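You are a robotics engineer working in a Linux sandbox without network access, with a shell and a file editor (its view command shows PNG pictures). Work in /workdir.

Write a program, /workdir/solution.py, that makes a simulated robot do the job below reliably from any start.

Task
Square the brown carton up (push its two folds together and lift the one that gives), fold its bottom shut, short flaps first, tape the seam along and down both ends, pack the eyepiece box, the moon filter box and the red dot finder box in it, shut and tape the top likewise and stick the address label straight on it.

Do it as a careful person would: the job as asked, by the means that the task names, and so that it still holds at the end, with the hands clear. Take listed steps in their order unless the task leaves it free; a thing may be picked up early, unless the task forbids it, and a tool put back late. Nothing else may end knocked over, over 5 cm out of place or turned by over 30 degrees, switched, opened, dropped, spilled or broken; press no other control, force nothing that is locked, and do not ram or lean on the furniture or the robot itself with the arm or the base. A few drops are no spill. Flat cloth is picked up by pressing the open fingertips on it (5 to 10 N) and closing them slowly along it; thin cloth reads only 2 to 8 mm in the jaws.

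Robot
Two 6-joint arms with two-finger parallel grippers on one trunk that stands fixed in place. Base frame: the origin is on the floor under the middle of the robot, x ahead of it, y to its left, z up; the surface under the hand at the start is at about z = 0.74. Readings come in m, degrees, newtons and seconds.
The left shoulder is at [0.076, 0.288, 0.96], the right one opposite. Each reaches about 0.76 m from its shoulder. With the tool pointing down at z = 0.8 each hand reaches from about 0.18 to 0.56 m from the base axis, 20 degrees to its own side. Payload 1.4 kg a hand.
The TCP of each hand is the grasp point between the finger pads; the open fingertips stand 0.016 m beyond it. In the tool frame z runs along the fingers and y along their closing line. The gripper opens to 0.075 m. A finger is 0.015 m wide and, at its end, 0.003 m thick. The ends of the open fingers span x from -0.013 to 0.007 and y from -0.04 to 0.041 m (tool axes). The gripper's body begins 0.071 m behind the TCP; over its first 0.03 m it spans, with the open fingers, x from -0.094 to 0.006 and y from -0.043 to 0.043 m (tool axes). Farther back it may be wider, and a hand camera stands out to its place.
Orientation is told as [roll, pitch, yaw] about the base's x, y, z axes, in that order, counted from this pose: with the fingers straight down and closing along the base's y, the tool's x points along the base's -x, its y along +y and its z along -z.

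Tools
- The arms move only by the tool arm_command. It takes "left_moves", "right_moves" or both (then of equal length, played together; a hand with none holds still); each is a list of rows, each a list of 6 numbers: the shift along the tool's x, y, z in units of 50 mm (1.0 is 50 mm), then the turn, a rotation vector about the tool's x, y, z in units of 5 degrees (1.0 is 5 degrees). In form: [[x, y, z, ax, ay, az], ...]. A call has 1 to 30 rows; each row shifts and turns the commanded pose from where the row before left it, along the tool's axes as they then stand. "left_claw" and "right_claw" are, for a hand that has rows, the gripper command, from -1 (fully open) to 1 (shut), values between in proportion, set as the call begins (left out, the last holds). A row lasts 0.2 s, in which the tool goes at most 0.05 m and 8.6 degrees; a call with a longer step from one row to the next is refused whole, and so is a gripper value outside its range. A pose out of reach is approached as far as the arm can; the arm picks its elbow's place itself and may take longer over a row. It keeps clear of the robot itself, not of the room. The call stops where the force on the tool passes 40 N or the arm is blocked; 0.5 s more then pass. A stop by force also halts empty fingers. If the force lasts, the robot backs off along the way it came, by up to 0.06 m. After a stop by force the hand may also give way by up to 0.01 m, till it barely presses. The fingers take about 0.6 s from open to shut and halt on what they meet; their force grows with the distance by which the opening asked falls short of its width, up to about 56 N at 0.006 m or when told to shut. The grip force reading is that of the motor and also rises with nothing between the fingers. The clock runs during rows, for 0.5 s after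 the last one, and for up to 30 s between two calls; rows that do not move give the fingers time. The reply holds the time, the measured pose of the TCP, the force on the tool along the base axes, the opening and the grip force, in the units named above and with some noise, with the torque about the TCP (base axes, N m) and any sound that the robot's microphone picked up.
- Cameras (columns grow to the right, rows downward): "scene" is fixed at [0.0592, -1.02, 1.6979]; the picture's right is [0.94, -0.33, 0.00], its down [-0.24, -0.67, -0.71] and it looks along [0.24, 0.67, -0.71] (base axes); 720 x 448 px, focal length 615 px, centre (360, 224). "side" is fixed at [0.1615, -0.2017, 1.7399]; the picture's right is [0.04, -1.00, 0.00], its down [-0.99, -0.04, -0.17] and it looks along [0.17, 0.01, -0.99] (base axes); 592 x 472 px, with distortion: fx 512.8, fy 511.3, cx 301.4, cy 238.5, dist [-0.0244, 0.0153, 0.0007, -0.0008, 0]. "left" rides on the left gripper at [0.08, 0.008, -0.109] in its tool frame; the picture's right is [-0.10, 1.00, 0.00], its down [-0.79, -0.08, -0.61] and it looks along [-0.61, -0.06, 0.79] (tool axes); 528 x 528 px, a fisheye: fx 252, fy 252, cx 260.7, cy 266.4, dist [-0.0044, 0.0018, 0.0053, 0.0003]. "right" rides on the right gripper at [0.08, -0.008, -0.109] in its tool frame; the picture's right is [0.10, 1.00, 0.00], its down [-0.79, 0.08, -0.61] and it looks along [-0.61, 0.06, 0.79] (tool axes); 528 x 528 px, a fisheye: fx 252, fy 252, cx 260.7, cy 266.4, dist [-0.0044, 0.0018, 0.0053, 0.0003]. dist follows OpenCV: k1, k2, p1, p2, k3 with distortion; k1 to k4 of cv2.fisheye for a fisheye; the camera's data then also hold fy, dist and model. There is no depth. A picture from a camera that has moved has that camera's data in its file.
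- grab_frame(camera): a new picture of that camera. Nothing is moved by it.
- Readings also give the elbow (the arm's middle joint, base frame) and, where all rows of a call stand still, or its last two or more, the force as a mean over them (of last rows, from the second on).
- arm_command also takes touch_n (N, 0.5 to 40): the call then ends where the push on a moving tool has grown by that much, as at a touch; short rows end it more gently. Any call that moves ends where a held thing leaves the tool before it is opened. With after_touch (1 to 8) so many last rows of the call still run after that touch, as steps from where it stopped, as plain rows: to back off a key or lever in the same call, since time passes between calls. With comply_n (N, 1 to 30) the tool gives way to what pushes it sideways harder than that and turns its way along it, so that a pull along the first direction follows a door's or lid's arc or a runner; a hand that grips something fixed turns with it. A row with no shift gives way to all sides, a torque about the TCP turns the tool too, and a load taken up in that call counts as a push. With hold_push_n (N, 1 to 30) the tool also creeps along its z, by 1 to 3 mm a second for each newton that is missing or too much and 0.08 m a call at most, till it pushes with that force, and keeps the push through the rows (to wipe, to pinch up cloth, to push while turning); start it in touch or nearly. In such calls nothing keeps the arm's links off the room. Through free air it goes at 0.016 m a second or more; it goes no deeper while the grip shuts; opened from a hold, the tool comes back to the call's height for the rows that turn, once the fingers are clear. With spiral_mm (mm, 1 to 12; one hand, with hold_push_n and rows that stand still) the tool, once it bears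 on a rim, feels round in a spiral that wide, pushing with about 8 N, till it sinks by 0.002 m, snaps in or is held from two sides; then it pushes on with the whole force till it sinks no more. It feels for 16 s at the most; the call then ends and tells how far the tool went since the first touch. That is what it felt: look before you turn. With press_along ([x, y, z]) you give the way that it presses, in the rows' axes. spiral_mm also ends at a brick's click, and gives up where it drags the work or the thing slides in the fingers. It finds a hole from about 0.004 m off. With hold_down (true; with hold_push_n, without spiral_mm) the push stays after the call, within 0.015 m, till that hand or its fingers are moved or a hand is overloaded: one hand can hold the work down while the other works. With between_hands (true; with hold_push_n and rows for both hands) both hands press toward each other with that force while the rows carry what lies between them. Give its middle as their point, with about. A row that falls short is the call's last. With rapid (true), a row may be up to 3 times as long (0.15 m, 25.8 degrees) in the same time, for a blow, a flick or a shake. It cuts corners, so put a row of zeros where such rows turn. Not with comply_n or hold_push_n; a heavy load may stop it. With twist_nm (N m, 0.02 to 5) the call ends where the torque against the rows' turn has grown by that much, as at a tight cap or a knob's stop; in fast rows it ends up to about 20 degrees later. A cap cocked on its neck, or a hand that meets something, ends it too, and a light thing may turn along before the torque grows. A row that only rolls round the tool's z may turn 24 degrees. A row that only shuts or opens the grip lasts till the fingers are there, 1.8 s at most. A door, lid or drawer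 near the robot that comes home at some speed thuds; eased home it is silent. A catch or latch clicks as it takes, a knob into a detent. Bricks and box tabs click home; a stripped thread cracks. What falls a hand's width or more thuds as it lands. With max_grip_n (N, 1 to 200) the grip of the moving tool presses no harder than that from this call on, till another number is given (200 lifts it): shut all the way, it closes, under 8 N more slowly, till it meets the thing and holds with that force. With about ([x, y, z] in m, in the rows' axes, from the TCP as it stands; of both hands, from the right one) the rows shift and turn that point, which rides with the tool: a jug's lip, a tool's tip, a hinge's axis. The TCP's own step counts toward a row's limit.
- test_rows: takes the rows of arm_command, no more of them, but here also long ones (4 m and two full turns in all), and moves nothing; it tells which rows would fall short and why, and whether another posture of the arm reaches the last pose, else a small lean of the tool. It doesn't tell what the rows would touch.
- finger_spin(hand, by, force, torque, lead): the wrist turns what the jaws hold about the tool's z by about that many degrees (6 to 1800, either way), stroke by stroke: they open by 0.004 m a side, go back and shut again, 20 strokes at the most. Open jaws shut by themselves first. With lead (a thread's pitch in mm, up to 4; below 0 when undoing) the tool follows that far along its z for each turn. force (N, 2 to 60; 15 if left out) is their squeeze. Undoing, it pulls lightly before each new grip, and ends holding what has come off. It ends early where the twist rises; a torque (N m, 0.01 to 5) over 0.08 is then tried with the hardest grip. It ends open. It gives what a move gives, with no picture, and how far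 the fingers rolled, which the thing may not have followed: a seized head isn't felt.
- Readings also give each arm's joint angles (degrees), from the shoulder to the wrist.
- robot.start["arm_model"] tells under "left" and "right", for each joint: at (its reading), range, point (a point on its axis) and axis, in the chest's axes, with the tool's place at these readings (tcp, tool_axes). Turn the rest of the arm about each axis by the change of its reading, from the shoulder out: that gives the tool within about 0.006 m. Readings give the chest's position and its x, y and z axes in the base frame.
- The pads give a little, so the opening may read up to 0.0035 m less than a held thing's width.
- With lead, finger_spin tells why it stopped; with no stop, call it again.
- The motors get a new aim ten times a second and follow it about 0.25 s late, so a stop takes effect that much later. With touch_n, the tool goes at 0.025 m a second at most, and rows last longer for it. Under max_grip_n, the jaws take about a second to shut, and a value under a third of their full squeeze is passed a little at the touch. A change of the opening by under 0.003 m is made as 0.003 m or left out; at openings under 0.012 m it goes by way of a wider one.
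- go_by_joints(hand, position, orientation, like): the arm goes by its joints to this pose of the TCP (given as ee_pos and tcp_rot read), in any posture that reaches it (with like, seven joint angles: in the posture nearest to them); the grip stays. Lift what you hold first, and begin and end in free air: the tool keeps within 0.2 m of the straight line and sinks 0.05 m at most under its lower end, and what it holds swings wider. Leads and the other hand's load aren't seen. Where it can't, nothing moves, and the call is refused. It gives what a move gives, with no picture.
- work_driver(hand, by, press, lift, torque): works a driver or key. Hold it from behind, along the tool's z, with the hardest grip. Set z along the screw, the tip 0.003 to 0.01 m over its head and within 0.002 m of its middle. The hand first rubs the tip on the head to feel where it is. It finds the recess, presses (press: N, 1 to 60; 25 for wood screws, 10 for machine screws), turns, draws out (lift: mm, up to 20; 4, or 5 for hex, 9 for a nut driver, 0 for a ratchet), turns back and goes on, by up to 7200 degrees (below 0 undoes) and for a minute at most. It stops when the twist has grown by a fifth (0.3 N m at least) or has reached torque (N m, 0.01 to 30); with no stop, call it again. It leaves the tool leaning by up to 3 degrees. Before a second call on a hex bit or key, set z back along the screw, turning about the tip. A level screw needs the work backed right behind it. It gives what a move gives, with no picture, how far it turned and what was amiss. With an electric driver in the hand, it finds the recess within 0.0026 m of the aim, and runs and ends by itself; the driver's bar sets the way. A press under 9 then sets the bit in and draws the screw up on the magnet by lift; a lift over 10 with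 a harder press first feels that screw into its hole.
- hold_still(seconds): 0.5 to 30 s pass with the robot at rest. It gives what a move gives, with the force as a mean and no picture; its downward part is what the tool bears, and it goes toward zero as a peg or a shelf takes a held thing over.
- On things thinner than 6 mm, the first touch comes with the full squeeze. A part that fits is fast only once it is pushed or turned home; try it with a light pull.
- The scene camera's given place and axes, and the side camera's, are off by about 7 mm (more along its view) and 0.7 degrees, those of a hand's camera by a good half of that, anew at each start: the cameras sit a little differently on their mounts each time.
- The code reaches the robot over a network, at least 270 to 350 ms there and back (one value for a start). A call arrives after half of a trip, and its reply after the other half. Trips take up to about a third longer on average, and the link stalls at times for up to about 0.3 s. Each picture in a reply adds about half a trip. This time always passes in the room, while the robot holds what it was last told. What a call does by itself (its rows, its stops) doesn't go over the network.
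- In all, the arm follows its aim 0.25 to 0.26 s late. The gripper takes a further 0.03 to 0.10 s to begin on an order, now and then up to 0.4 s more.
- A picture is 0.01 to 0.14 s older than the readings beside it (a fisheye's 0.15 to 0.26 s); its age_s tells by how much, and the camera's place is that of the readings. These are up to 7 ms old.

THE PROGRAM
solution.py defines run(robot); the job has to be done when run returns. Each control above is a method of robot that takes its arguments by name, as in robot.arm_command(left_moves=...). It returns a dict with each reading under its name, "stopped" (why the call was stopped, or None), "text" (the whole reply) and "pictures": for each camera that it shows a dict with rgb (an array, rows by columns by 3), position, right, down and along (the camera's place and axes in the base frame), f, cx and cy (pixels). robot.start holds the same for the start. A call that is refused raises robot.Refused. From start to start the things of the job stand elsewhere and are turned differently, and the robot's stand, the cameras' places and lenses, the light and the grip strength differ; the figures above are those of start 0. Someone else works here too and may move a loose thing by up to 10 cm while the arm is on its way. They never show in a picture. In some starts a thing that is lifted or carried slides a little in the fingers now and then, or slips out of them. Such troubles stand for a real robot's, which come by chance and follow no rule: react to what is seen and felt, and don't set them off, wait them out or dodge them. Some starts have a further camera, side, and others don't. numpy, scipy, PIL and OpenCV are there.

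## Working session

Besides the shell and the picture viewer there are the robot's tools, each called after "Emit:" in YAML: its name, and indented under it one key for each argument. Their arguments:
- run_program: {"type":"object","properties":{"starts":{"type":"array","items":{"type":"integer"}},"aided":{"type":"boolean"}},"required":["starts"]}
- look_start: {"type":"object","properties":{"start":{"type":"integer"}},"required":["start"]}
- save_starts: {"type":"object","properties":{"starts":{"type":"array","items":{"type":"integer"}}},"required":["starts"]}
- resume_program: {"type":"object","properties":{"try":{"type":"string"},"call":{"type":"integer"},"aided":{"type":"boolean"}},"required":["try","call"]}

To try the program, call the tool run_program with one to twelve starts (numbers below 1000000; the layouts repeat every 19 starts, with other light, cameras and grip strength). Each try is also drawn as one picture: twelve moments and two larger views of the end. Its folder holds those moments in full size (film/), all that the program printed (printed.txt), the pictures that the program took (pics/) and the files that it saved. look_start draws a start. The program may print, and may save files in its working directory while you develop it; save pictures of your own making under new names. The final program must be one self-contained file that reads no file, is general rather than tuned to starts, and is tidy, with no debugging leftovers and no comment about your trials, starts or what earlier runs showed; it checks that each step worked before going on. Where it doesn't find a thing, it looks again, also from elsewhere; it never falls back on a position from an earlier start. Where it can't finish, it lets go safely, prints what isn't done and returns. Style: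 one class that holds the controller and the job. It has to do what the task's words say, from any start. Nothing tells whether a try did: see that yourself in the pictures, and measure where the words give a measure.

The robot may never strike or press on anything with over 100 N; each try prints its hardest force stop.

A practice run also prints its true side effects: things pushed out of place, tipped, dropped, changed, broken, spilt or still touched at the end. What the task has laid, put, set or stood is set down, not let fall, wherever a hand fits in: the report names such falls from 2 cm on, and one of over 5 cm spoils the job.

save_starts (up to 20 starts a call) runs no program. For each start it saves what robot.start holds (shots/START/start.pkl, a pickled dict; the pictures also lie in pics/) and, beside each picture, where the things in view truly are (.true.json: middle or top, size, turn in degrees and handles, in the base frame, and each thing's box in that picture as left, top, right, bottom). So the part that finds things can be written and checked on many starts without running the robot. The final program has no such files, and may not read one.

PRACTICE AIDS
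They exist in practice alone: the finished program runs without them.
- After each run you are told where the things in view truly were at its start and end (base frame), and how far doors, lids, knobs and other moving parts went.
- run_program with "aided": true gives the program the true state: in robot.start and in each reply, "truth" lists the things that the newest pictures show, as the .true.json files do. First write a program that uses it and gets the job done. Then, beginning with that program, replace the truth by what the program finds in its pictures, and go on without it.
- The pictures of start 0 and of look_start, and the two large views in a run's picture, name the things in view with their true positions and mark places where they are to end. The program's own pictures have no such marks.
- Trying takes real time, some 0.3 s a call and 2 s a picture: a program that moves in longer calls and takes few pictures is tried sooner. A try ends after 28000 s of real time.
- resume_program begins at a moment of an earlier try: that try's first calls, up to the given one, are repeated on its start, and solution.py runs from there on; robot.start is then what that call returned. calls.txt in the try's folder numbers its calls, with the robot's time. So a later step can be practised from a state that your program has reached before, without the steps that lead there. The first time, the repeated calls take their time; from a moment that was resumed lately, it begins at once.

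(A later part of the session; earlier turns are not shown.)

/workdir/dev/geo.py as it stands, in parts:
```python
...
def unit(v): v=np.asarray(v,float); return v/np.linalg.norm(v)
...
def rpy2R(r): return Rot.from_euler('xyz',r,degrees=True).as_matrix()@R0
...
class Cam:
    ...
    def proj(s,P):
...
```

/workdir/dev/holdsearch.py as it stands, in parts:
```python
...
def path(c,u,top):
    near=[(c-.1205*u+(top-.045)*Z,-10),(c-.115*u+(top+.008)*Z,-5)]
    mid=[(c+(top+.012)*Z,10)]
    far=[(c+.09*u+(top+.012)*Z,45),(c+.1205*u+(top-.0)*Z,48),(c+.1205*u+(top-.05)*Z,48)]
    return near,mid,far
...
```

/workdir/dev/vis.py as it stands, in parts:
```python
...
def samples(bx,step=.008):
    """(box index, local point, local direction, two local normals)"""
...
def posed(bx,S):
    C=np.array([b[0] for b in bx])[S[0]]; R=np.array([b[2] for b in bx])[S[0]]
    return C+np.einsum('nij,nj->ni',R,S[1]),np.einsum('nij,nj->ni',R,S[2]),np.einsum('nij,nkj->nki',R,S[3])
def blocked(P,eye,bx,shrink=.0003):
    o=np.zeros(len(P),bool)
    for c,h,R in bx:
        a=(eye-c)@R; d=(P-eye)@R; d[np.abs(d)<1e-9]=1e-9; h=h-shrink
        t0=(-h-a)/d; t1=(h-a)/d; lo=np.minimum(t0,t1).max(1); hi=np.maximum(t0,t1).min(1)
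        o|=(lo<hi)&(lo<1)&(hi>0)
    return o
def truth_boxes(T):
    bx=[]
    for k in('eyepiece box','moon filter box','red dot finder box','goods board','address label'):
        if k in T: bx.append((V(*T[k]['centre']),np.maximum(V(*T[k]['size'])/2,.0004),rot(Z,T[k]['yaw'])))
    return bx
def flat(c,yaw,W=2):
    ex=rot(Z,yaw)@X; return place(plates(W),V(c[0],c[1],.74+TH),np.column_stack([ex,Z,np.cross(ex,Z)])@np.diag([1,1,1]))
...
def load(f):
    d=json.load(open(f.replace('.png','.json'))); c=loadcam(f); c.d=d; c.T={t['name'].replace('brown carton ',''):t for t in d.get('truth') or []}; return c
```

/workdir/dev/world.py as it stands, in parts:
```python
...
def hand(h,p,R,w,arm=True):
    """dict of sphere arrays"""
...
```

View /workdir/v/m.png

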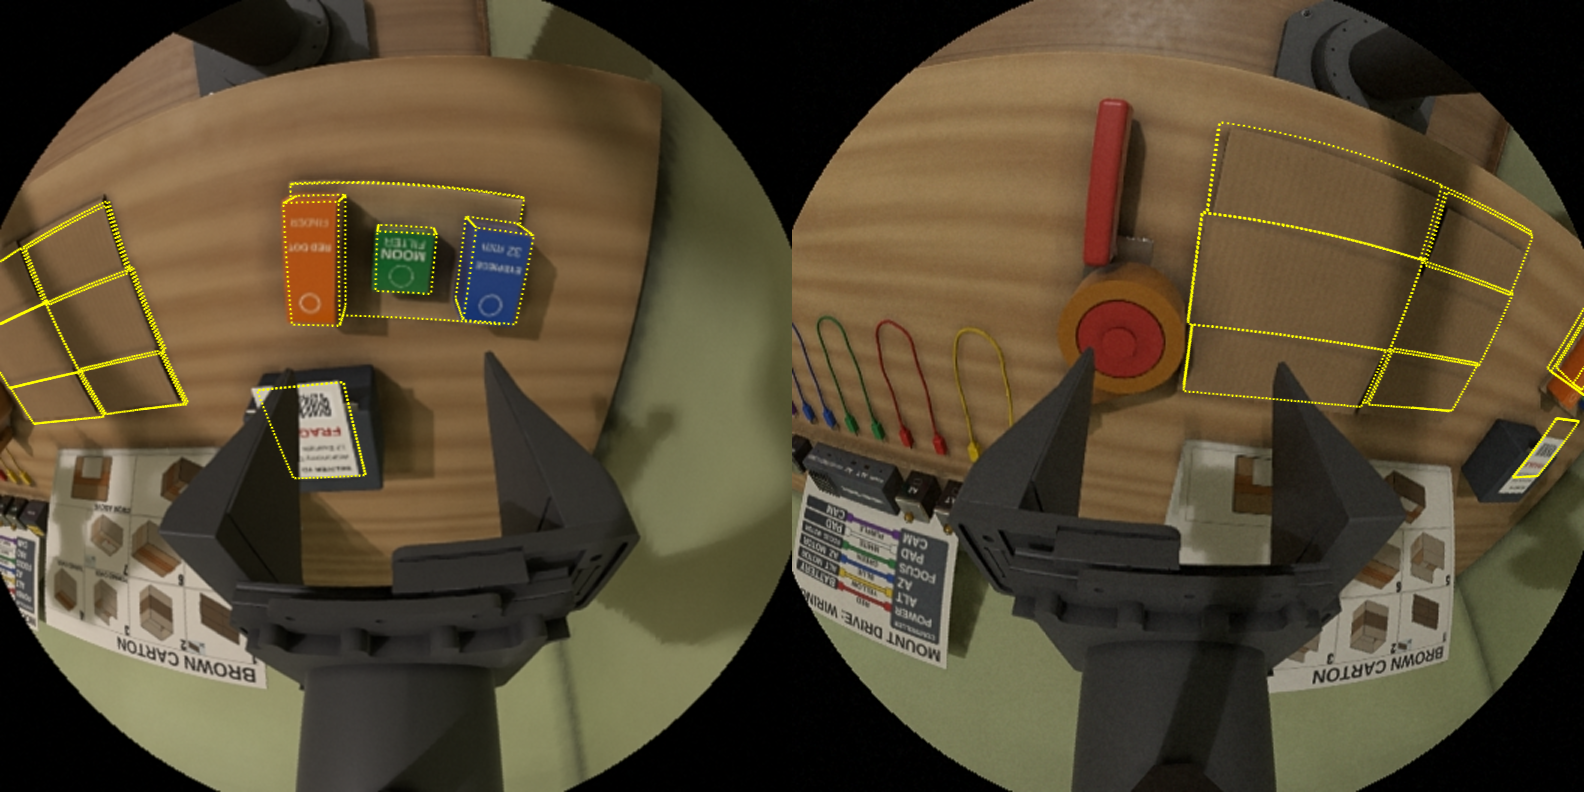

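```bash
cd /workdir; cat >> dev/vis.py <<'E'
from scipy.ndimage import map_coordinates
def exp3(w): return Rot.from_rotvec(w).as_matrix()
def prep(c,h=None,width=None):
    """gradients and mask"""
    I=np.log(c.rgb.astype(np.float32)+15); I=cv2.GaussianBlur(I,(0,0),.7)
    c.gx=cv2.Sobel(I,-1,1,0,ksize=3,scale=1/8); c.gy=cv2.Sobel(I,-1,0,1,ksize=3,scale=1/8)
    H,W=I.shape[:2]; m=np.ones((H,W),np.uint8); m[:3]=m[-3:]=0; m[:,:3]=m[:,-3:]=0
    r=c.d.get('r')
    if c.model=='fisheye':
        yy,xx=np.mgrid[:H,:W]; m[np.hypot(xx-c.cx,yy-c.cy)>272]=0
    c.spheres=[]
    for hh in('left','right'):
        S=np.vstack(list(hand(hh,V(*r[hh+'_ee_pos']),rpy2R(r[hh+'_tcp_rot']),r[hh+'_grip_width']).values()))
        own=np.linalg.norm(V(*r[hh+'_ee_pos'])-c.pos)<.15
        d=np.linalg.norm(S[:,:3]-c.pos,axis=1); k=(d>S[:,3]+.03)&((S[:,:3]-c.pos)@c.R[:,2]>0.1*d)
        for (u,v),rr in zip(c.proj(S[k,:3]),c.fx*np.arcsin(np.minimum(1,(S[k,3]+(.002 if own else .012))/d[k]))): cv2.circle(m,(int(u),int(v)),int(rr+2),0,-1)
    c.mask=m; return c
def look(A,uv): 
    sh=uv.shape[:-1]; uv=uv.reshape(-1,2).astype(np.float32); n=len(uv); uv=np.vstack([uv,np.zeros((-n%256,2),np.float32)]).reshape(-1,256,2)
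    o=cv2.remap(A,uv,None,cv2.INTER_LINEAR); return o.reshape(-1,*A.shape[2:])[:n].reshape(*sh,*A.shape[2:])
def profile(c,P,D,r):
    """edge strength across the projected edge, averaged along it"""
    uv=c.proj(P); t=c.proj(P+.001*D)-uv; t/=np.linalg.norm(t,axis=1,keepdims=True)+1e-9; n=t[:,::-1]*[1,-1]; ds=np.arange(-r-1,r+1.01,.5)
    Q=uv[:,None,None]+ds[None,:,None,None]*n[:,None,None]+np.arange(-4,5,2)[None,None,:,None]*t[:,None,None]
    gx,gy=look(c.gx,Q),look(c.gy,Q); N=n[:,None,None,:,None]; Tt=t[:,None,None,:,None]
    gn=np.linalg.norm((gx*N[...,0,:]+gy*N[...,1,:]).mean(2),axis=-1); gt=np.linalg.norm((gx*Tt[...,0,:]+gy*Tt[...,1,:]),axis=-1).mean(2)
    return uv,n,ds,np.maximum(gn-.7*gt,0)*(look(c.mask,Q[:,:,2])>0)
def match(c,P,D,r,g0=.025):
    uv,n,ds,g=profile(c,P,D,r); pk=(g[:,1:-1]>=g[:,:-2])&(g[:,1:-1]>g[:,2:]); s=pk*g[:,1:-1]**2/(g[:,1:-1]**2+g0**2)*np.exp(-.5*(ds[1:-1]/(.6*r))**2); j=s.argmax(1); i=np.arange(len(j))
    a,b,cc=g[i,j],g[i,j+1],g[i,j+2]; d=ds[j+1]+.25*(a-cc)/np.minimum(a-2*b+cc,-1e-9)
    return uv,n,np.clip(d,-r,r),s[i,j]
def visible(c,bx,S):
    P,D,N=posed(bx,S); ok=((N*(c.pos-P)[:,None]).sum(2).max(1)>0)&(look(c.mask,c.proj(P))>0); ok[ok]=~blocked(P[ok],c.pos,bx); return P[ok],D[ok]
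import copy
def moved(c,x,about=None):
    o=copy.copy(c); about=c.pos if about is None else about; M=exp3(x[3:]); o.pos=about+M@(c.pos-about)+x[:3]; o.R=M@c.R; return o
def fit_cam(c,bx,x0=np.zeros(6),sig=V(.01,.01,.01,.08,.08,.08),rs=(12,12,8,8,5,5,3,3,2,2),about=None):
    S=samples(bx,.005); x=x0.copy()
    for r in rs:
        cc=moved(c,x,about); P,D=visible(cc,bx,S); uv,n,d,w=match(cc,P,D,r)
        J=np.stack([((moved(c,x+e*1e-5,about).proj(P)-uv)*n).sum(1)/1e-5 for e in np.eye(6)],1); dx=np.zeros(6)
        for _ in range(4):
            ww=w/(1+((d-J@dx)/(r/3))**2)**2/4; H=J.T@(J*ww[:,None])+np.diag(sig**-2.); dx=np.linalg.solve(H,J.T@(ww*d)-x/sig**2)
        x+=dx
    return x,w.mean(),np.sqrt(np.diag(np.linalg.inv(H))),len(w)
E
cat > /tmp/a.py <<'E'
import sys; sys.path.insert(0,'/workdir/dev')
from vis import *
import pickle
np.set_printoptions(precision=1,suppress=True,linewidth=200)
out={}
rng=np.random.default_rng(0)
for st in (4,7,2,18,9,15):
  run=f'runs/048_start{st}'; T={}; fs=sorted(glob.glob(run+'/my/*.png'))
  for f in fs: T.update(load(f).T)
  bx=truth_boxes(T)+flat(T['brown carton']['centre'],T['brown carton']['yaw'])
  for h in('left','right','scene'):
    for f in fs:
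        if h not in f: continue
        c=prep(load(f)); ab=V(*c.d['r'][h+'_ee_pos']) if h!='scene' else None
        res=[fit_cam(c,bx,np.r_[0,0,0,rng.normal(0,.025,3)*(k>0)],about=ab) for k in range(5)]; x,sc,sg,n=max(res,key=lambda r:r[1])
        out[st,f]=(x,sc,sg,n)
        if st in(4,7): print(st,f[-13:-4],f'{sc:.2f} n{n}',x[:3]*1000,np.degrees(x[3:]),'+-',sg[:3]*1000,np.degrees(sg[3:]))
    A=np.array([np.r_[v[0][:3]*1000,np.degrees(v[0][3:])] for k,v in out.items() if k[0]==st and h in k[1]]); print('==',st,h,np.median(A,0),A.std(0))
pickle.dump(out,open('/tmp/cal.pkl','wb'))
E
time python /tmp/a.py
```

```text
4 /003_left 0.68 n1424 [ 2.5  3.  -2.8] [0.4 0.1 1.4] +- [1.3 0.8 1. ] [0.1 0.3 0.1]
4 /007_left 0.65 n1386 [ 2.6  0.8 -3.6] [1.1 0.6 1.8] +- [1.3 0.7 0.7] [0.2 0.3 0.1]
4 /010_left 0.64 n1118 [ 4.1  3.2 -1. ] [1.3 1.5 1.4] +- [1.1 0.6 0.8] [0.1 0.3 0.1]
4 /013_left 0.68 n1175 [ 0.3 -1.2 -1.5] [ 0.9 -0.2  1.4] +- [0.9 0.5 0.8] [0.1 0.2 0.1]
4 /016_left 0.69 n1005 [-0.6 -1.9 -2. ] [ 0.3 -0.2  1.6] +- [1.3 0.9 1.2] [0.2 0.3 0.1]
4 /020_left 0.62 n1254 [ 4.4  2.7 -4.3] [1.  0.9 1.8] +- [1.3 0.7 0.7] [0.2 0.3 0.1]
4 /023_left 0.70 n1473 [ 2.8  3.7 -3.1] [ 0.3 -0.5  1.4] +- [1.1 0.7 0.5] [0.1 0.3 0.1]
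4 /026_left 0.56 n975 [ 3.5 -4.2 -1.8] [1.9 1.2 0. ] +- [2.  1.1 1.7] [0.3 0.3 0.2]
4 /030_left 0.67 n1354 [ 2.1  1.7 -2.7] [0.3 0.1 1.1] +- [1.6 1.  1. ] [0.2 0.3 0.1]
== 4 left [ 2.6  1.7 -2.7  0.9  0.1  1.4] [1.5 2.6 1.  0.5 0.7 0.5]
4 004_right 0.55 n1318 [-8.6  5.  13.3] [-2.5 -0.3  1.9] +- [1.6 1.  1.8] [0.2 0.3 0.1]
4 008_right 0.67 n1327 [-2.6 -6.4  1.7] [-1.4 -0.9  2.4] +- [1.6 0.6 1. ] [0.1 0.4 0.1]
4 011_right 0.63 n1176 [ 0.5 -7.1  0.7] [-1.2 -1.4  2.5] +- [1.3 0.6 0.9] [0.1 0.3 0.1]
4 014_right 0.64 n1128 [ 4.3  0.9 10.9] [-1.2  0.8  3.6] +- [1.4 0.6 1.4] [0.2 0.3 0.1]
4 017_right 0.66 n1001 [ 4.  -1.7 10. ] [-1.4  2.1  3.1] +- [1.7 0.9 1.8] [0.2 0.4 0.1]
4 021_right 0.64 n1224 [-2.5 -7.4  1.1] [-1.3 -1.8  2.6] +- [1.5 0.7 1. ] [0.1 0.3 0.1]
4 024_right 0.67 n1309 [-1.3 -4.6  4.5] [-1.8  0.2  2.6] +- [1.3 0.8 0.9] [0.1 0.3 0.1]
4 027_right 0.63 n1075 [-0.3 -6.   2.3] [-1.3 -1.9  2.5] +- [1.3 0.8 1.2] [0.1 0.3 0.1]
4 031_right 0.69 n1344 [-3.  -3.2  0.8] [-1.  -0.   3.2] +- [1.4 0.7 1.3] [0.1 0.3 0.1]
== 4 right [-1.3 -4.6  2.3 -1.3 -0.3  2.6] [3.7 3.9 4.7 0.4 1.2 0.5]
4 001_scene 0.72 n1530 [-1.1 -3.4 -3.2] [ 0.4  0.5 -0.5] +- [3.6 1.4 4.2] [0.1 0.2 0.1]
4 005_scene 0.71 n1530 [-0.9 -3.3 -1.2] [ 0.3  0.5 -0.5] +- [3.7 1.4 4.4] [0.2 0.2 0.1]
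4 018_scene 0.72 n1530 [-0.7 -3.3 -0.4] [ 0.3  0.5 -0.5] +- [3.7 1.4 4.3] [0.2 0.2 0.1]
4 028_scene 0.71 n1405 [-2.3 -3.  -3.7] [ 0.4  0.4 -0.5] +- [3.9 1.4 4.5] [0.2 0.2 0.1]
== 4 scene [-1.  -3.3 -2.2  0.4  0.5 -0.5] [0.6 0.1 1.4 0.  0.  0. ]
7 /003_left 0.66 n1392 [-2.9 -2.3  2.2] [-0.4  0.4  4.8] +- [1.3 1.  1.2] [0.2 0.3 0.1]
7 /007_left 0.65 n1259 [-4.5  2.7  2.5] [-0.5  1.6  4.8] +- [1.1 0.7 0.9] [0.1 0.3 0.1]
7 /010_left 0.44 n1190 [ 9.2  3.4 -8.5] [-0.5  2.2  2.9] +- [1.4 0.7 1.2] [0.2 0.3 0.1]
7 /013_left 0.63 n1309 [-3.3 -2.1  2.5] [0.1 0.  4.5] +- [0.9 0.5 0.9] [0.1 0.2 0.1]
7 /016_left 0.67 n1210 [-4.  -2.4  3.6] [-1.6  0.1  4.5] +- [1.2 0.8 1.3] [0.2 0.2 0.1]
7 /020_left 0.43 n1175 [19.4 -4.9  2.5] [2.1 4.6 2.7] +- [1.9 1.4 1.1] [0.3 0.4 0.1]
7 /023_left 0.68 n1479 [-2.7 -1.3 -1.4] [-0.7 -0.2  4.7] +- [1.1 0.9 0.7] [0.2 0.2 0.1]
7 /026_left 0.59 n966 [-2.   5.4 -1.7] [0.1 4.  3.2] +- [1.7 0.8 1.3] [0.2 0.2 0.2]
7 /030_left 0.63 n1373 [-2.8 -1.6  2.4] [-0.6  0.4  4.6] +- [1.5 1.2 1.3] [0.2 0.3 0.1]
== 7 left [-2.8 -1.6  2.4 -0.5  0.4  4.5] [7.7 3.2 3.6 0.9 1.7 0.8]
7 004_right 0.50 n1255 [-2.7 12.1 -1.6] [ 0.6 -1.3  0.4] +- [1.7 1.3 2.4] [0.2 0.3 0.1]
7 008_right 0.65 n1202 [ 1.1 -1.4 -3. ] [ 2.3 -0.6  1.6] +- [1.1 0.8 1.3] [0.2 0.2 0.1]
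7 011_right 0.60 n1158 [ 3.8 -0.1  0.3] [2.1 0.1 1.5] +- [1.1 0.8 1.3] [0.1 0.3 0.1]
7 014_right 0.63 n1208 [3.7 3.1 1.3] [ 2.5 -0.7  1.4] +- [1.1 0.7 1.6] [0.2 0.2 0.1]
7 017_right 0.64 n1136 [ 4.6 -1.5 -7.9] [ 2.9 -1.5  1.9] +- [1.7 1.  1.9] [0.2 0.3 0.2]
7 021_right 0.48 n1142 [-1.7 13.3  0. ] [-0.2 -1.6  0.4] +- [1.5 1.2 1.7] [0.2 0.4 0.1]
7 024_right 0.66 n1288 [ 2.   0.5 -2. ] [1.7 1.4 1.6] +- [1.1 0.9 1.6] [0.2 0.3 0.1]
7 027_right 0.46 n1084 [ 4.9 11.5  2. ] [ 0.3 -0.9  1.2] +- [1.8 1.  1.9] [0.2 0.4 0.1]
7 031_right 0.50 n1248 [-2.2 12.8 -2.3] [ 0.7 -1.3  0.6] +- [1.7 1.3 2.4] [0.2 0.3 0.2]
== 7 right [ 2.   3.1 -1.6  1.7 -0.9  1.4] [2.9 6.3 2.8 1.  0.9 0.5]
7 001_scene 0.72 n1523 [ 0.7 -6.9 12.8] [ 0.2 -0.5  0.3] +- [4.2 2.9 3.4] [0.2 0.3 0.1]
7 005_scene 0.70 n1538 [-3.  -9.6  9.5] [ 0.5 -0.8  0.3] +- [4.2 2.8 3.3] [0.2 0.3 0.1]
7 018_scene 0.69 n1538 [ -5.1 -12.6   7.2] [ 0.7 -0.9  0.3] +- [4.1 2.7 3.2] [0.2 0.3 0.1]
7 028_scene 0.72 n1500 [ -4.2 -11.    8.3] [ 0.5 -0.9  0.3] +- [4.1 2.8 3.4] [0.2 0.3 0.1]
== 7 scene [ -3.6 -10.3   8.9   0.5  -0.8   0.3] [2.2 2.1 2.1 0.2 0.2 0. ]
== 2 left [-0.8  5.9 -1.2  2.   1.8 -1.1] [2.3 4.9 4.8 1.  1.5 0.7]
== 2 right [ 2.5 -7.   1.1  1.2 -2.8  1.2] [3.2 2.6 3.2 0.7 0.9 0.5]
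== 2 scene [ 7.8 -1.4 -4.8 -0.2  0.4 -0.2] [3.3 3.8 6.8 0.3 0.1 0.2]
== 18 left [6.6 3.1 0.7 1.3 3.5 0.4] [2.4 5.1 2.7 1.1 0.4 0.3]
== 18 right [-8.2 -1.6  5.  -1.3 -2.  -1.5] [2.7 3.4 4.8 0.7 0.7 0.6]
== 18 scene [-12.    0.9   9.3  -0.6  -0.5  -0.4] [2.  2.5 4.1 0.1 0.2 0.1]
== 9 left [-0.6 -0.3  1.5 -1.2 -0.3 -0.6] [1.7 1.6 2.3 0.3 0.7 0.5]
== 9 right [-3.1  2.3 -0.7  2.5  1.7 -3.8] [6.8 7.2 5.9 1.8 2.  0.9]
== 9 scene [-0.5  0.5  0.5 -0.8  0.8  0.9] [2.1 5.  6.5 0.6 0.4 0.2]
== 15 left [ 4.4  0.4 -3.5  1.9  0.7  1.7] [2.1 1.4 2.5 0.4 0.5 0.4]
== 15 right [-1.  -3.  -2.7  2.   2.1  0.5] [7.2 4.4 3.7 1.  1.1 1. ]
== 15 scene [ 3.4  6.6 -1.  -0.3 -0.4  0.9] [1.1 3.5 0.8 0.2 0.1 0. ]
real	2m31.307s
user	2m32.794s
sys	0m7.933s
```

```bash
cd /workdir; cat > /tmp/b.py <<'E'
import sys; sys.path.insert(0,'/workdir/dev')
from vis import *
import pickle
np.set_printoptions(precision=1,suppress=True,linewidth=200)
cal=pickle.load(open('/tmp/cal.pkl','rb'))
def camof(c,h,x):
    r=c.d['r']; p,R=V(*r[h+'_ee_pos']),rpy2R(r[h+'_tcp_rot']); q=np.array(r[h+'_joint angles'])[[0,1,3,4,5,6]]
    J=fkq(h,q,True)[2]; d=J@x[6:12]+np.r_[R@x[:3],R@x[3:6]]
    return moved(c,d,p),d,p
for st in map(int,sys.argv[1:]):
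  run=f'runs/048_start{st}'; T={}; fs=sorted(glob.glob(run+'/my/*.png'))
  for f in fs: T.update(load(f).T)
  bx=truth_boxes(T)+flat(T['brown carton']['centre'],T['brown carton']['yaw']); S=samples(bx,.008)
  for h in('left','right'):
    cs=[prep(load(f)) for f in fs if h in f]; A=[]
    for c,f in zip(cs,[f for f in fs if h in f]):
        R=rpy2R(c.d['r'][h+'_tcp_rot']); x=cal[st,f][0]; A.append((cal[st,f][1],np.r_[R.T@x[:3],R.T@x[3:]]))
    x=np.r_[np.median([a[1] for a in sorted(A,key=lambda a:-a[0])[:4]],0),np.zeros(6)]
    for mode,sj in(('tool',1e-5),('joint',.02)):
        sig=np.r_[[.01]*3,[.08]*3,[sj]*6]
        for r in(8,5,4,3,3,2):
            Js,ds,ws=[],[],[]
            for c in cs:
                cc=camof(c,h,x)[0]; P,D=visible(cc,bx,S); uv,n,d,w=match(cc,P,D,r)
                Js.append(np.stack([((camof(c,h,x+e*1e-5)[0].proj(P)-uv)*n).sum(1)/1e-5 for e in np.eye(12)],1)); ds.append(d); ws.append(w)
            J,d,w=np.vstack(Js),np.concatenate(ds),np.concatenate(ws); dx=np.zeros(12)
            for _ in range(4):
                ww=w/(1+((d-J@dx)/(r/3))**2)**2/4; H=J.T@(J*ww[:,None])+np.diag(sig**-2.); dx=np.linalg.solve(H,J.T@(ww*d)-x/sig**2)
            x=x+dx
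        res=[]
        for c in cs:
            cc,_,p=camof(c,h,x); y,sc,sg,n=fit_cam(cc,bx,rs=(4,3,2),about=p,sig=V(.003,.003,.003,.02,.02,.02)); P,_=visible(cc,bx,S)
            res.append(np.r_[y[:3]*1000,np.degrees(y[3:]),sc*100,np.linalg.norm(moved(cc,y,p).proj(P)-cc.proj(P),axis=1).mean()])
        res=np.array(res); print(st,h,mode,x[:3]*1000,np.degrees(x[3:6]),np.degrees(x[6:]) if mode=='joint' else '','| rms',np.sqrt((res**2).mean(0)))
E
(python /tmp/b.py 4 7 2 > /tmp/b1.txt &  python /tmp/b.py 18 9 15 > /tmp/b2.txt; wait); cat /tmp/b1.txt /tmp/b2.txt
```

```text
4 left tool [-4.5 -2.2 -2.3] [-1.4  1.1 -1.6]  | rms [ 1.4  1.7  1.9  0.4  0.4  0.3 59.   1.4]
4 left joint [-4.1 -3.5  0. ] [ 0.4  1.2 -1.2] [-0.2 -0.5  0.4 -0.   1.3  0.1] | rms [ 1.6  2.   1.7  0.2  0.4  0.2 64.2  0.9]
4 right tool [-3.  -5.2 -4.1] [ 0.3  1.4 -3.2]  | rms [ 1.9  1.9  2.   0.2  0.6  0.3 61.6  1.1]
4 right joint [ 2.  -1.7 -3.8] [ 0.2  0.9 -2.8] [ 0.1  0.2 -0.8  0.3  0.5 -0.2] | rms [ 1.   1.1  2.3  0.2  0.4  0.2 62.9  0.9]
7 left tool [ 3.  -1.6 -6.4] [-0.3  0.8 -5.1]  | rms [ 1.4  1.2  1.3  0.2  0.3  0.3 61.4  0.8]
7 left joint [ 4.9 -6.  -4.3] [ 0.2  0.  -3.9] [-0.7  1.  -1.5  1.2  0.2  0.3] | rms [ 1.1  0.7  1.   0.1  0.3  0.2 63.   0.6]
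7 right tool [-5.7 -1.1 -2.7] [-2.6 -0.  -1.3]  | rms [ 1.7  1.6  1.6  0.3  0.3  0.1 54.6  1.3]
7 right joint [-0.9 -3.1  1.1] [-1.5  0.5 -0.7] [ 0.4 -0.8  0.8 -1.  -1.3 -0.1] | rms [ 0.7  1.4  1.6  0.3  0.2  0.3 56.7  0.8]
2 left tool [ 3.9  5.  -0.7] [-0.1  3.6  2. ]  | rms [ 1.6  0.7  0.9  0.5  0.2  0.4 42.9  1.8]
2 left joint [ -2.2   1.5 -12.1] [-1.3  2.6  2.2] [-0.7  1.3  0.3  0.3 -0.5 -0.2] | rms [ 0.7  1.1  1.3  0.2  0.4  0.5 52.2  1.6]
2 right tool [-1.6 -9.6 -2.4] [-1.  -2.  -1.2]  | rms [ 1.6  1.4  1.7  0.3  0.4  0.4 53.7  1.4]
2 right joint [-0.5 -8.5 -1.5] [-0.3 -0.2 -1.2] [-0.1 -1.1  1.5 -1.9 -0.9 -0.2] | rms [ 1.4  1.5  1.4  0.2  0.3  0.3 59.4  0.7]
18 left tool [-2.   2.4 -5.1] [-0.4  3.2 -0.2]  | rms [ 0.9  2.3  1.8  0.4  0.3  0.3 53.8  1.5]
18 left joint [ -6.2   2.4 -11.3] [-0.7  1.3  0.3] [-0.8  1.6  0.1  0.6 -0.8 -0. ] | rms [ 1.4  2.4  1.7  0.4  0.3  0.4 60.8  1.4]
18 right tool [-1.1  0.7 -6.8] [1.9 0.4 0.7]  | rms [ 1.8  0.9  1.5  0.3  0.5  0.3 49.8  1.2]
18 right joint [ -0.2   3.7 -11.8] [0.6 0.7 1.1] [ 0.2 -0.1  0.3 -1.   1.4  0.1] | rms [ 2.1  1.3  1.1  0.3  0.6  0.2 61.   0.9]
9 left tool [ 0.7 -3.7 -7.3] [ 0.7 -0.6  0.5]  | rms [ 1.5  1.   2.   0.3  0.2  0.3 55.   1.3]
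9 left joint [ 2.5 -0.4 -4.2] [-0.1 -0.1  1.2] [-0.9  0.3 -0.2 -0.5 -1.7 -0.1] | rms [ 1.3  1.7  1.   0.2  0.4  0.3 60.9  0.7]
9 right tool [ 6.   3.1 -0.9] [-3.1  0.8  5.1]  | rms [ 1.8  1.5  1.2  0.3  0.3  0.4 57.   1.5]
9 right joint [ 4.2 -1.6 -6.8] [-2.2  1.1  5.5] [ 0.5 -0.3  1.3 -0.8 -0.7  0.3] | rms [ 1.8  1.6  2.4  0.3  0.2  0.3 58.6  1.1]
15 left tool [-5.  -1.5  2.2] [-2.1  1.4 -1.5]  | rms [ 0.9  2.2  1.9  0.4  0.3  0.5 62.3  1.5]
15 left joint [-5.5 -3.8 -2.7] [-1.5  0.9 -1.4] [ 0.   0.7  0.2 -0.1  0.9  0.1] | rms [ 1.2  1.1  1.3  0.3  0.4  0.3 67.1  1.1]
15 right tool [ 7.5  4.6 -3.3] [-1.6  0.3 -0. ]  | rms [ 1.9  1.1  0.8  0.3  0.4  0.3 50.1  1.3]
15 right joint [  4.3   0.9 -11.7] [-0.6  0.6 -0.4] [-0.2  1.1  0.6 -0.4 -1.   0. ] | rms [ 0.6  1.   1.3  0.2  0.2  0.2 55.6  0.7]
```

```bash
cd /workdir
cat > /tmp/a.py <<'E'
import sys; sys.path.insert(0,'/workdir/dev')
from vis import *
import pickle
rows=[]
for st in (4,7,2,18,9,15):
  o=[]
  for n,h in(('003','left'),('004','right'),('030','left'),('031','right')):
    c=load(f'runs/048_start{st}/my/{n}_{h}.png'); r=c.d['r']; p,R=V(*r[h+'_ee_pos']),rpy2R(r[h+'_tcp_rot']); w=r[h+'_grip_width']
    if st==4: print(h,w,R.T@(c.pos-p),c.fx,c.cx,c.cy,c.dist,c.d.get('age_s'))
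    for sg in((-1,1) if w>.05 else (1,)):
        P=np.array([[x,sg*(w/2+y),.016] for x in(.007,-.013) for y in(0,.003)]+[[.007,sg*w/2,-.02]])@R.T+p; uv=c.proj(P); u,v=uv[0]; k=5; H=200
        im=cv2.warpAffine(np.uint8(255*(c.rgb[...,::-1]/255.)**.6),np.array([[k,0,H/2-k*u],[0,k,H/2-k*v]]),(H,H),flags=cv2.INTER_CUBIC)
        for a in (uv-uv[0])*k+H/2: cv2.circle(im,(int(a[0]),int(a[1])),2,(0,255,255),-1)
        o.append(im)
  rows.append(np.hstack(o))
cv2.imwrite('v/m.png',np.vstack(rows))
for n in range(19):
    S=pickle.load(open(f'shots/{n}/start.pkl','rb')); e=[]
    for h in('left','right'):
        p,R=fkq(h,np.array(S[h+'_joint angles'])[[0,1,3,4,5,6]]); e+=[np.linalg.norm(p-S[h+'_ee_pos'])*1000]
    print(n,np.round(e,1),S['left_ee_pos'],S['right_ee_pos'],np.round(S['pictures']['scene']['position'],2),round(S['pictures']['scene']['f']),list(S['pictures']),S['chest position'])
E
python /tmp/a.py
```

```text
left 0.075 [ 0.08073579  0.00788372 -0.11014186] 252.0 260.7 266.4 [-0.0044  0.0018  0.0053  0.0003] 0.168
right 0.075 [ 0.07959041 -0.00714389 -0.10748368] 252.0 260.7 266.4 [-0.0044  0.0018  0.0053  0.0003] 0.22
left 0.0 [ 0.08064555  0.0082291  -0.11003485] 252.0 260.7 266.4 [-0.0044  0.0018  0.0053  0.0003] 0.157
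right 0.0 [ 0.0795529  -0.00769272 -0.1077883 ] 252.0 260.7 266.4 [-0.0044  0.0018  0.0053  0.0003] 0.243
0 [0.4 0.3] [0.3228, 0.0831, 0.9574] [0.3082, -0.2455, 0.9561] [ 0.06 -1.02  1.7 ] 615 ['scene', 'right', 'left', 'side'] [0.0001, 0.0001, 0.9599]
1 [0.2 0.4] [0.2673, 0.0536, 0.9578] [0.3433, -0.1933, 0.956] [ 0.11 -0.74  1.42] 615 ['scene', 'right', 'left', 'side'] [-0.0001, -0.0001, 0.9599]
2 [0.4 0.4] [0.3652, 0.2396, 0.9565] [0.3252, -0.0797, 0.9564] [ 0.11 -0.66  1.39] 615 ['scene', 'right', 'left', 'side'] [0.0, -0.0, 0.9598]
3 [0.1 0.3] [0.3515, 0.1791, 0.9563] [0.3242, -0.084, 0.9565] [ 0.22 -0.55  1.54] 613 ['scene', 'right', 'left', 'side'] [-0.0, -0.0003, 0.9599]
4 [0.4 0.2] [0.3351, 0.2114, 0.9563] [0.3175, -0.1058, 0.9565] [ 0.63 -0.97  1.64] 615 ['scene', 'right', 'left', 'side'] [0.0001, -0.0001, 0.96]
5 [0.5 0.3] [0.3116, 0.1242, 0.9625] [0.2979, -0.1504, 1.025] [ 0.47 -0.98  1.71] 615 ['scene', 'right', 'left', 'side'] [-0.0001, 0.0, 0.9599]
6 [0.2 0.6] [0.2658, 0.0699, 1.0081] [0.3337, -0.2093, 0.9563] [ 0.18 -0.77  1.4 ] 612 ['scene', 'right', 'left', 'side'] [0.0001, -0.0, 0.9602]
7 [0.3 0.3] [0.2912, 0.1613, 0.9794] [0.3158, -0.1028, 0.9568] [ 0.65 -0.55  1.59] 541 ['scene', 'right', 'left', 'side'] [0.0001, -0.0001, 0.9599]
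8 [0.1 0.6] [0.305, 0.1356, 1.0157] [0.2517, -0.1007, 1.0074] [ 0.24 -0.8   1.36] 586 ['scene', 'right', 'left', 'side'] [0.0002, 0.0, 0.96]
9 [0.4 0.3] [0.3147, 0.1144, 0.9567] [0.31, -0.1204, 0.9888] [-0.01 -0.73  1.33] 615 ['scene', 'right', 'left', 'side'] [0.0001, 0.0001, 0.96]
10 [0.5 0.4] [0.3138, 0.1202, 0.9563] [0.3045, -0.139, 0.957] [ 0.09 -0.75  1.35] 615 ['scene', 'right', 'left', 'side'] [-0.0001, -0.0001, 0.9601]
11 [0.2 0.4] [0.28, 0.1814, 1.0011] [0.2496, -0.1057, 1.0207] [ 0.4  -0.63  1.52] 615 ['scene', 'right', 'left', 'side'] [0.0001, 0.0001, 0.9601]
12 [0.1 0.5] [0.2471, 0.4796, 1.0049] [0.2589, -0.0841, 0.9917] [ 0.38 -0.61  1.54] 550 ['scene', 'right', 'left', 'side'] [-0.0002, 0.0001, 0.9598]
13 [0.4 0.3] [0.2507, 0.1109, 1.023] [0.3032, -0.1389, 0.9951] [ 0.17 -0.61  1.57] 615 ['scene', 'right', 'left', 'side'] [0.0001, -0.0002, 0.9599]
14 [0.3 0.4] [0.2512, 0.1072, 1.0185] [0.3155, -0.1064, 0.9563] [ 0.15 -0.71  1.42] 601 ['scene', 'right', 'left', 'side'] [0.0002, -0.0, 0.9601]
15 [0.5 0.3] [0.2716, 0.0394, 0.9572] [0.2837, -0.1756, 1.0261] [ 0.2  -0.78  1.4 ] 592 ['scene', 'right', 'left', 'side'] [-0.0001, 0.0001, 0.96]
16 [0.2 0.3] [0.3193, 0.2308, 1.0212] [0.2571, -0.0869, 0.9969] [ 0.25 -0.62  1.52] 590 ['scene', 'right', 'left', 'side'] [-0.0, 0.0002, 0.9599]
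17 [0.2 0.6] [0.318, 0.0961, 0.9575] [0.326, -0.2217, 1.0085] [ 0.04 -0.76  1.35] 615 ['scene', 'right', 'left', 'side'] [0.0001, 0.0002, 0.9601]
18 [0.3 0.3] [0.256, 0.0921, 1.0098] [0.3063, -0.13, 0.9558] [ 0.1  -0.74  1.37] 599 ['scene', 'right', 'left', 'side'] [0.0001, 0.0001, 0.9599]
```

View /workdir/v/m.png

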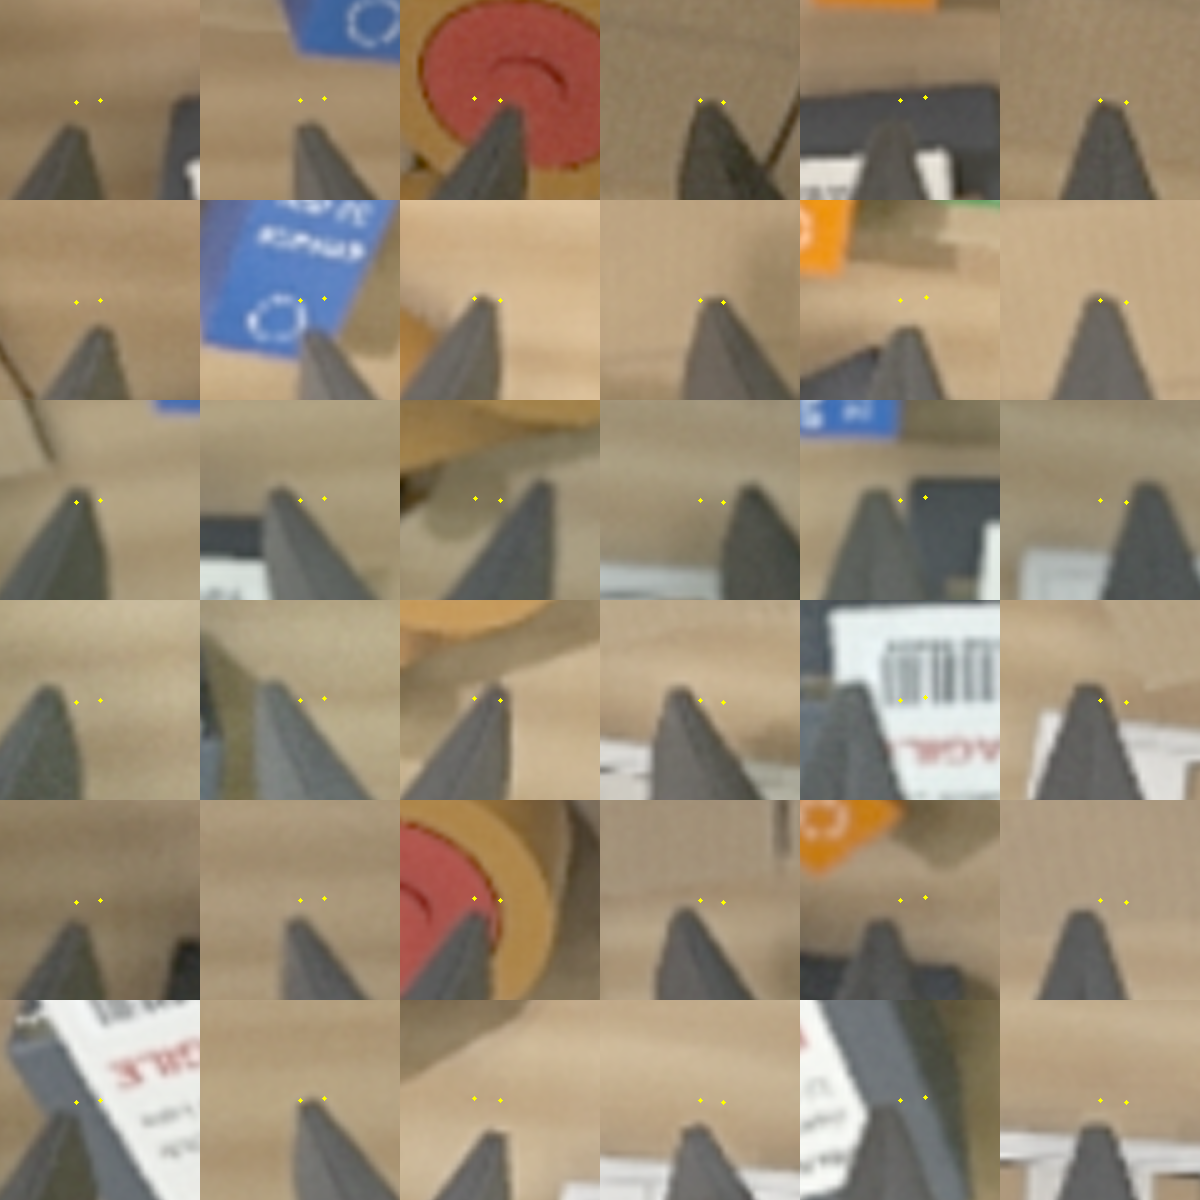

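```bash
cd /workdir; cat > /tmp/c.py <<'E'
import sys,time; sys.path.insert(0,'/workdir/dev')
from vis import *
from scipy.optimize import least_squares
np.set_printoptions(precision=1,suppress=True,linewidth=200)
OFF={'left':0,'right':12,'scene':24}
def camof(c,th):
    x=th[OFF[c.h]:][:12]; o=copy.copy(c)
    if c.h=='scene': o.pos=c.pos+x[:3]; o.R=exp3(x[3:6])@c.R; return o
    p0,R0_=c.fk; p,R=fkq(c.h,c.q+np.degrees(x[:6])); M=R@R0_.T
    o.pos=p+M@(c.pos-p0)+R@x[6:9]; o.R=R@exp3(x[9:12])@R0_.T@c.R; return o
def tips(cs):
    top=np.max([cv2.GaussianBlur(c.rgb,(0,0),.6).astype(float).sum(2) for c in cs],0); c=cs[0]; p,R=c.fk; o=[]
    for sg in(-1,1):
        P=V(.007,sg*(.0375+.0015),.016); u,v=c.proj(p+R@P).astype(int); A=cv2.resize(top[v-16:v+24,u-16:u+16],None,fx=4,fy=4,interpolation=cv2.INTER_CUBIC)
        m=A<(np.percentile(A,5)+np.median(A[:20]))/2; n,lab=cv2.connectedComponents(m.astype(np.uint8)); yy,xx=np.nonzero(lab==np.bincount(lab[-1][lab[-1]>0]).argmax()); k=yy<yy.min()+8
        o.append((P,V(u-16+(xx[k].mean()+.5)/4-.5,v-16+yy.min()/4-.5)))
    return o
sift=cv2.SIFT_create(1500,contrastThreshold=.015)
for st in map(int,sys.argv[1:]):
    run=f'runs/048_start{st}'; T={}; fs=sorted(glob.glob(run+'/my/*.png')); cs=[]; t0=time.time()
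    for f in fs: T.update(load(f).T)
    bx=truth_boxes(T)+flat(T['brown carton']['centre'],T['brown carton']['yaw']); S=samples(bx,.008)
    for f in fs:
        c=prep(load(f)); c.h=f.split('_')[-1][:-4]; c.n=int(f.split('/')[-1][:3])
        if c.h=='scene' and c.n!=28: continue
        if c.h!='scene': r=c.d['r']; c.q=ik(c.h,V(*r[c.h+'_ee_pos']),rpy2R(r[c.h+'_tcp_rot'])); c.fk=fkq(c.h,c.q)
        g=cv2.cvtColor(c.rgb,cv2.COLOR_RGB2GRAY); k,d=sift.detectAndCompute(g,cv2.erode(c.mask,np.ones((9,9),np.uint8))); c.uv=np.array([x.pt for x in k])-.25; c.des=np.sqrt(d/d.sum(1,keepdims=True)); c.loc=c.ray(c.uv)@c.R; cs.append(c)
    pairs=[]
    for i,a in enumerate(cs):
        for j,b in enumerate(cs[:i]):
            D=2-2*a.des@b.des.T; k=D.argmin(1); two=np.partition(D,1,axis=1)[:,:2]; ok=(two[:,0]<.6*two[:,1])&(D.argmin(0)[k]==np.arange(len(k)))
            if np.linalg.norm(a.pos-b.pos)>.03: pairs.append((i,j,a.loc[ok],b.loc[k[ok]]))
    cnt={}
    tp={h:tips([c for c in cs if c.h==h and c.n<15]) for h in('left','right')}
    sig=np.r_[np.tile(np.r_[np.radians([.7,.8,.8,1.2,1.2,3]),[.003]*3,np.radians([.35]*3)],2),[.007]*3,np.radians([.6]*3)]
    def epi(th):
        C=[camof(c,th) for c in cs]; o=[]
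        for i,j,a,b in pairs:
            a=a@C[i].R.T; b=b@C[j].R.T; t=unit(C[j].pos-C[i].pos); na=np.cross(t,a); nb=np.cross(t,b); o.append(250*(na*b).sum(1)/np.sqrt((na**2).sum(1)+(nb**2).sum(1)))
        return np.concatenate(o)
    def rest(th):
        o=[th/sig]
        for h in tp:
            c=[c for c in cs if c.h==h][0]; cc=camof(c,th); p,R=fkq(h,c.q+np.degrees(th[OFF[h]:][:6])); o+=[(cc.proj(p+R@P)-uv)/.5 for P,uv in tp[h]]
        return np.concatenate(o)
    th=np.zeros(30); t1=time.time()
    for s in(15,10,6,4,2.5,1.5,1,1):
        e=epi(th); r=rest(th); Je=np.stack([(epi(th+d*1e-6)-e)/1e-6 for d in np.eye(30)],1); Jr=np.stack([(rest(th+d*1e-6)-r)/1e-6 for d in np.eye(30)],1); dx=np.zeros(30)
        for _ in range(5):
            w=1/(1+((e+Je@dx)/s)**2)**2/s**2/4; H=Je.T@(Je*w[:,None])+Jr.T@Jr; dx=-np.linalg.solve(H,Je.T@(w*e)+Jr.T@r)
        th+=dx
    e=epi(th); k=0
    for i,j,a,b in pairs: key=cs[i].h[0]+cs[j].h[0]; key=''.join(sorted(key)); cnt[key]=cnt.get(key,0)+int((abs(e[k:k+len(a)])<1.5).sum()); k+=len(a)
    print('start',st,'matches',len(e),cnt,'med',np.round(np.median(abs(e)),2),'t',round(t1-t0,1),round(time.time()-t1,1))
    for h in OFF:
        x=th[OFF[h]:][:12]; res=[]
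        for c in cs:
            if c.h!=h: continue
            cc=camof(c,th); p=V(.4,-.1,.8); y,sc,sg,n=fit_cam(cc,bx,rs=(8,6,4,3,2),about=p,sig=V(.005,.005,.005,.02,.02,.02)); res.append(np.r_[y[:3]*1000,np.degrees(y[3:]),sc*100])
        res=np.array(res); print('  ',h,(np.degrees(x[:6]),x[6:9]*1000,np.degrees(x[9:])) if h!='scene' else '','err',np.median(res,0),'sd',res.std(0))
E
(python /tmp/c.py 4 7 2 > /tmp/b1.txt &  python /tmp/c.py 18 9 15 > /tmp/b2.txt; wait); cat /tmp/b1.txt /tmp/b2.txt | sed 's/array//g'
```

```text
start 4 matches 9586 {'lr': 1689, 'll': 2886, 'rr': 2363, 'ls': 5, 'rs': 26} med 0.48 t 3.7 3.2
   left (([-0.1,  0.2,  1.1, -0.4,  0.8,  7. ]), ([-2.2, 14.1, -7.5]), ([0.5, 0.1, 5.2])) err [ 3.4 -2.3 -3.6  0.4 -0.7 -0.4 61.4] sd [1.8 1.8 1.  0.2 0.5 0.3 4.9]
   right (([ 0.7,  0.1, -0.4,  0.9,  1.3,  0.1]), ([-0. , -5.2, -7.8]), ([-0. ,  0. , -2.7])) err [ 5.  -1.  -4.2  0.5 -0.8 -0.2 67.4] sd [1.1 1.2 1.  0.2 0.2 0.2 2.5]
   scene  err [ 0.1  1.9 -0.2  0.3  0.3 -0.4 70.6] sd [0. 0. 0. 0. 0. 0. 0.]
start 7 matches 10532 {'lr': 1867, 'll': 2912, 'rr': 2725, 'ls': 90, 'rs': 102} med 0.47 t 3.2 3.1
   left (([-0.2,  0.5,  0.3,  0.3, -0. ,  5. ]), ([ 4.4, -0.4, -1.7]), ([0.1, 0.2, 0. ])) err [ 4.1  1.6  1.5 -0.8 -0.7  0.  53.5] sd [2.  2.5 2.7 0.5 0.6 0.2 2.4]
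   right (([-0.3,  0.2,  0.5, -0.2, -2.2, -1.4]), ([-1.2, -1.1,  0.6]), ([-0.5,  0.2, -0.2])) err [ 5.7 -2.5  2.   0.2 -0.8 -0.  60.9] sd [0.6 1.2 0.8 0.2 0.4 0.2 5.2]
   scene  err [ 6.  -0.8 -1.2  0.8 -0.7 -0.2 66.8] sd [0. 0. 0. 0. 0. 0. 0.]
start 2 matches 10559 {'lr': 1664, 'll': 3065, 'rr': 2852, 'ls': 21, 'rs': 196} med 0.5 t 3.7 3.4
   left (([-2.5, -0.1,  1.9,  3.2,  0.1, -2.4]), ([ 2.4,  2.7, -7.1]), ([-0. , -0.2,  0.2])) err [ 2.7 -2.8 -0.1 -0.3 -0.1  0.  25.5] sd [2.3 2.6 3.4 1.  0.6 0.8 3.1]
   right (([ 2.2,  0.6, -0.3, -1.2, -0.6, -1.4]), ([-0. , -6. , -5.1]), ([-0.1, -0. , -0.2])) err [ 2.3 -4.2 -1.9  0.4 -0.7 -1.2 43.7] sd [1.4 2.8 1.6 0.3 0.4 0.3 3.1]
   scene  err [ 7.1 -1.2 -2.2 -0.5  1.4  1.2 36. ] sd [0. 0. 0. 0. 0. 0. 0.]
start 18 matches 11369 {'lr': 1555, 'll': 3224, 'rr': 2950, 'ls': 67, 'rs': 402} med 0.5 t 4.3 3.0
   left (([-2.4,  0.4,  0.9,  2.5, -1.4,  0.5]), ([-1.6,  5.3, -3. ]), ([0.1, 0. , 0.1])) err [ 1.1 -6.4  0.4  0.4 -1.2 -0.7 45.4] sd [1.7 3.6 3.8 1.  0.5 0.5 7.3]
   right (([ 2.9,  0.3, -0.1, -1.7,  2.5,  1.9]), ([  3.8,  -0.3, -10.7]), ([-0.4,  0.2, -0.4])) err [ 1.6 -6.5  2.4  0.5 -0.5 -1.5 55.7] sd [1.  1.1 0.7 0.3 0.6 0.6 5.8]
   scene  err [ 4.7 -0.8 -1.3  0.5  0.3 -0.7 57. ] sd [0. 0. 0. 0. 0. 0. 0.]
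start 9 matches 10102 {'lr': 1236, 'll': 3207, 'rr': 2643, 'ls': 69, 'rs': 294} med 0.51 t 3.0 2.8
   left (([ 0.4,  0.7,  0.8, -1.5, -2.3,  2.3]), ([ 3.9, 10.6, -9.2]), ([-0.1, -0.3,  3.1])) err [ 5.4  1.2 -0.3  0.5 -0.7  0.8 53.4] sd [1.5 0.9 2.  0.3 1.  0.3 2.9]
   right (([-0.7, -0.3,  1.3,  0.9, -2.2,  4.8]), ([ 3. ,  0.7, -4.1]), ([-0.6,  0.4, -0.1])) err [ 8.6 -2.8 -1.1  0.  -0.7  0.1 61.7] sd [0.8 1.5 1.2 0.2 0.2 0.4 4.9]
   scene  err [ 9.5 -1.3 -1.3 -0.5 -1.1  0.1 61.8] sd [0. 0. 0. 0. 0. 0. 0.]
start 15 matches 11276 {'lr': 1416, 'll': 3110, 'rr': 2935, 'ls': 80, 'rs': 391} med 0.58 t 3.8 3.2
   left (([0.7, 0.6, 0.7, 0.4, 0.8, 2. ]), ([-1.7,  1.5,  1.2]), ([-0.1,  0.5,  0.5])) err [ 1.  -1.1 -2.2 -0.3 -0.4 -0.4 36.4] sd [2.7 1.7 2.2 0.4 0.6 0.9 5.7]
   right (([-0.9,  0.2,  1.5,  1.7, -1.2, -1.3]), ([ 5.9, -0.5, -3.9]), ([-0.4,  0.1,  0.1])) err [ 1.9  1.   1.8  0.5  0.2 -0.3 31.5] sd [2.9 1.3 2.7 0.4 0.8 0.6 4.5]
   scene  err [ 1.8  3.5  1.6  0.8 -0.2 -0.8 32.9] sd [0. 0. 0. 0. 0. 0. 0.]
```

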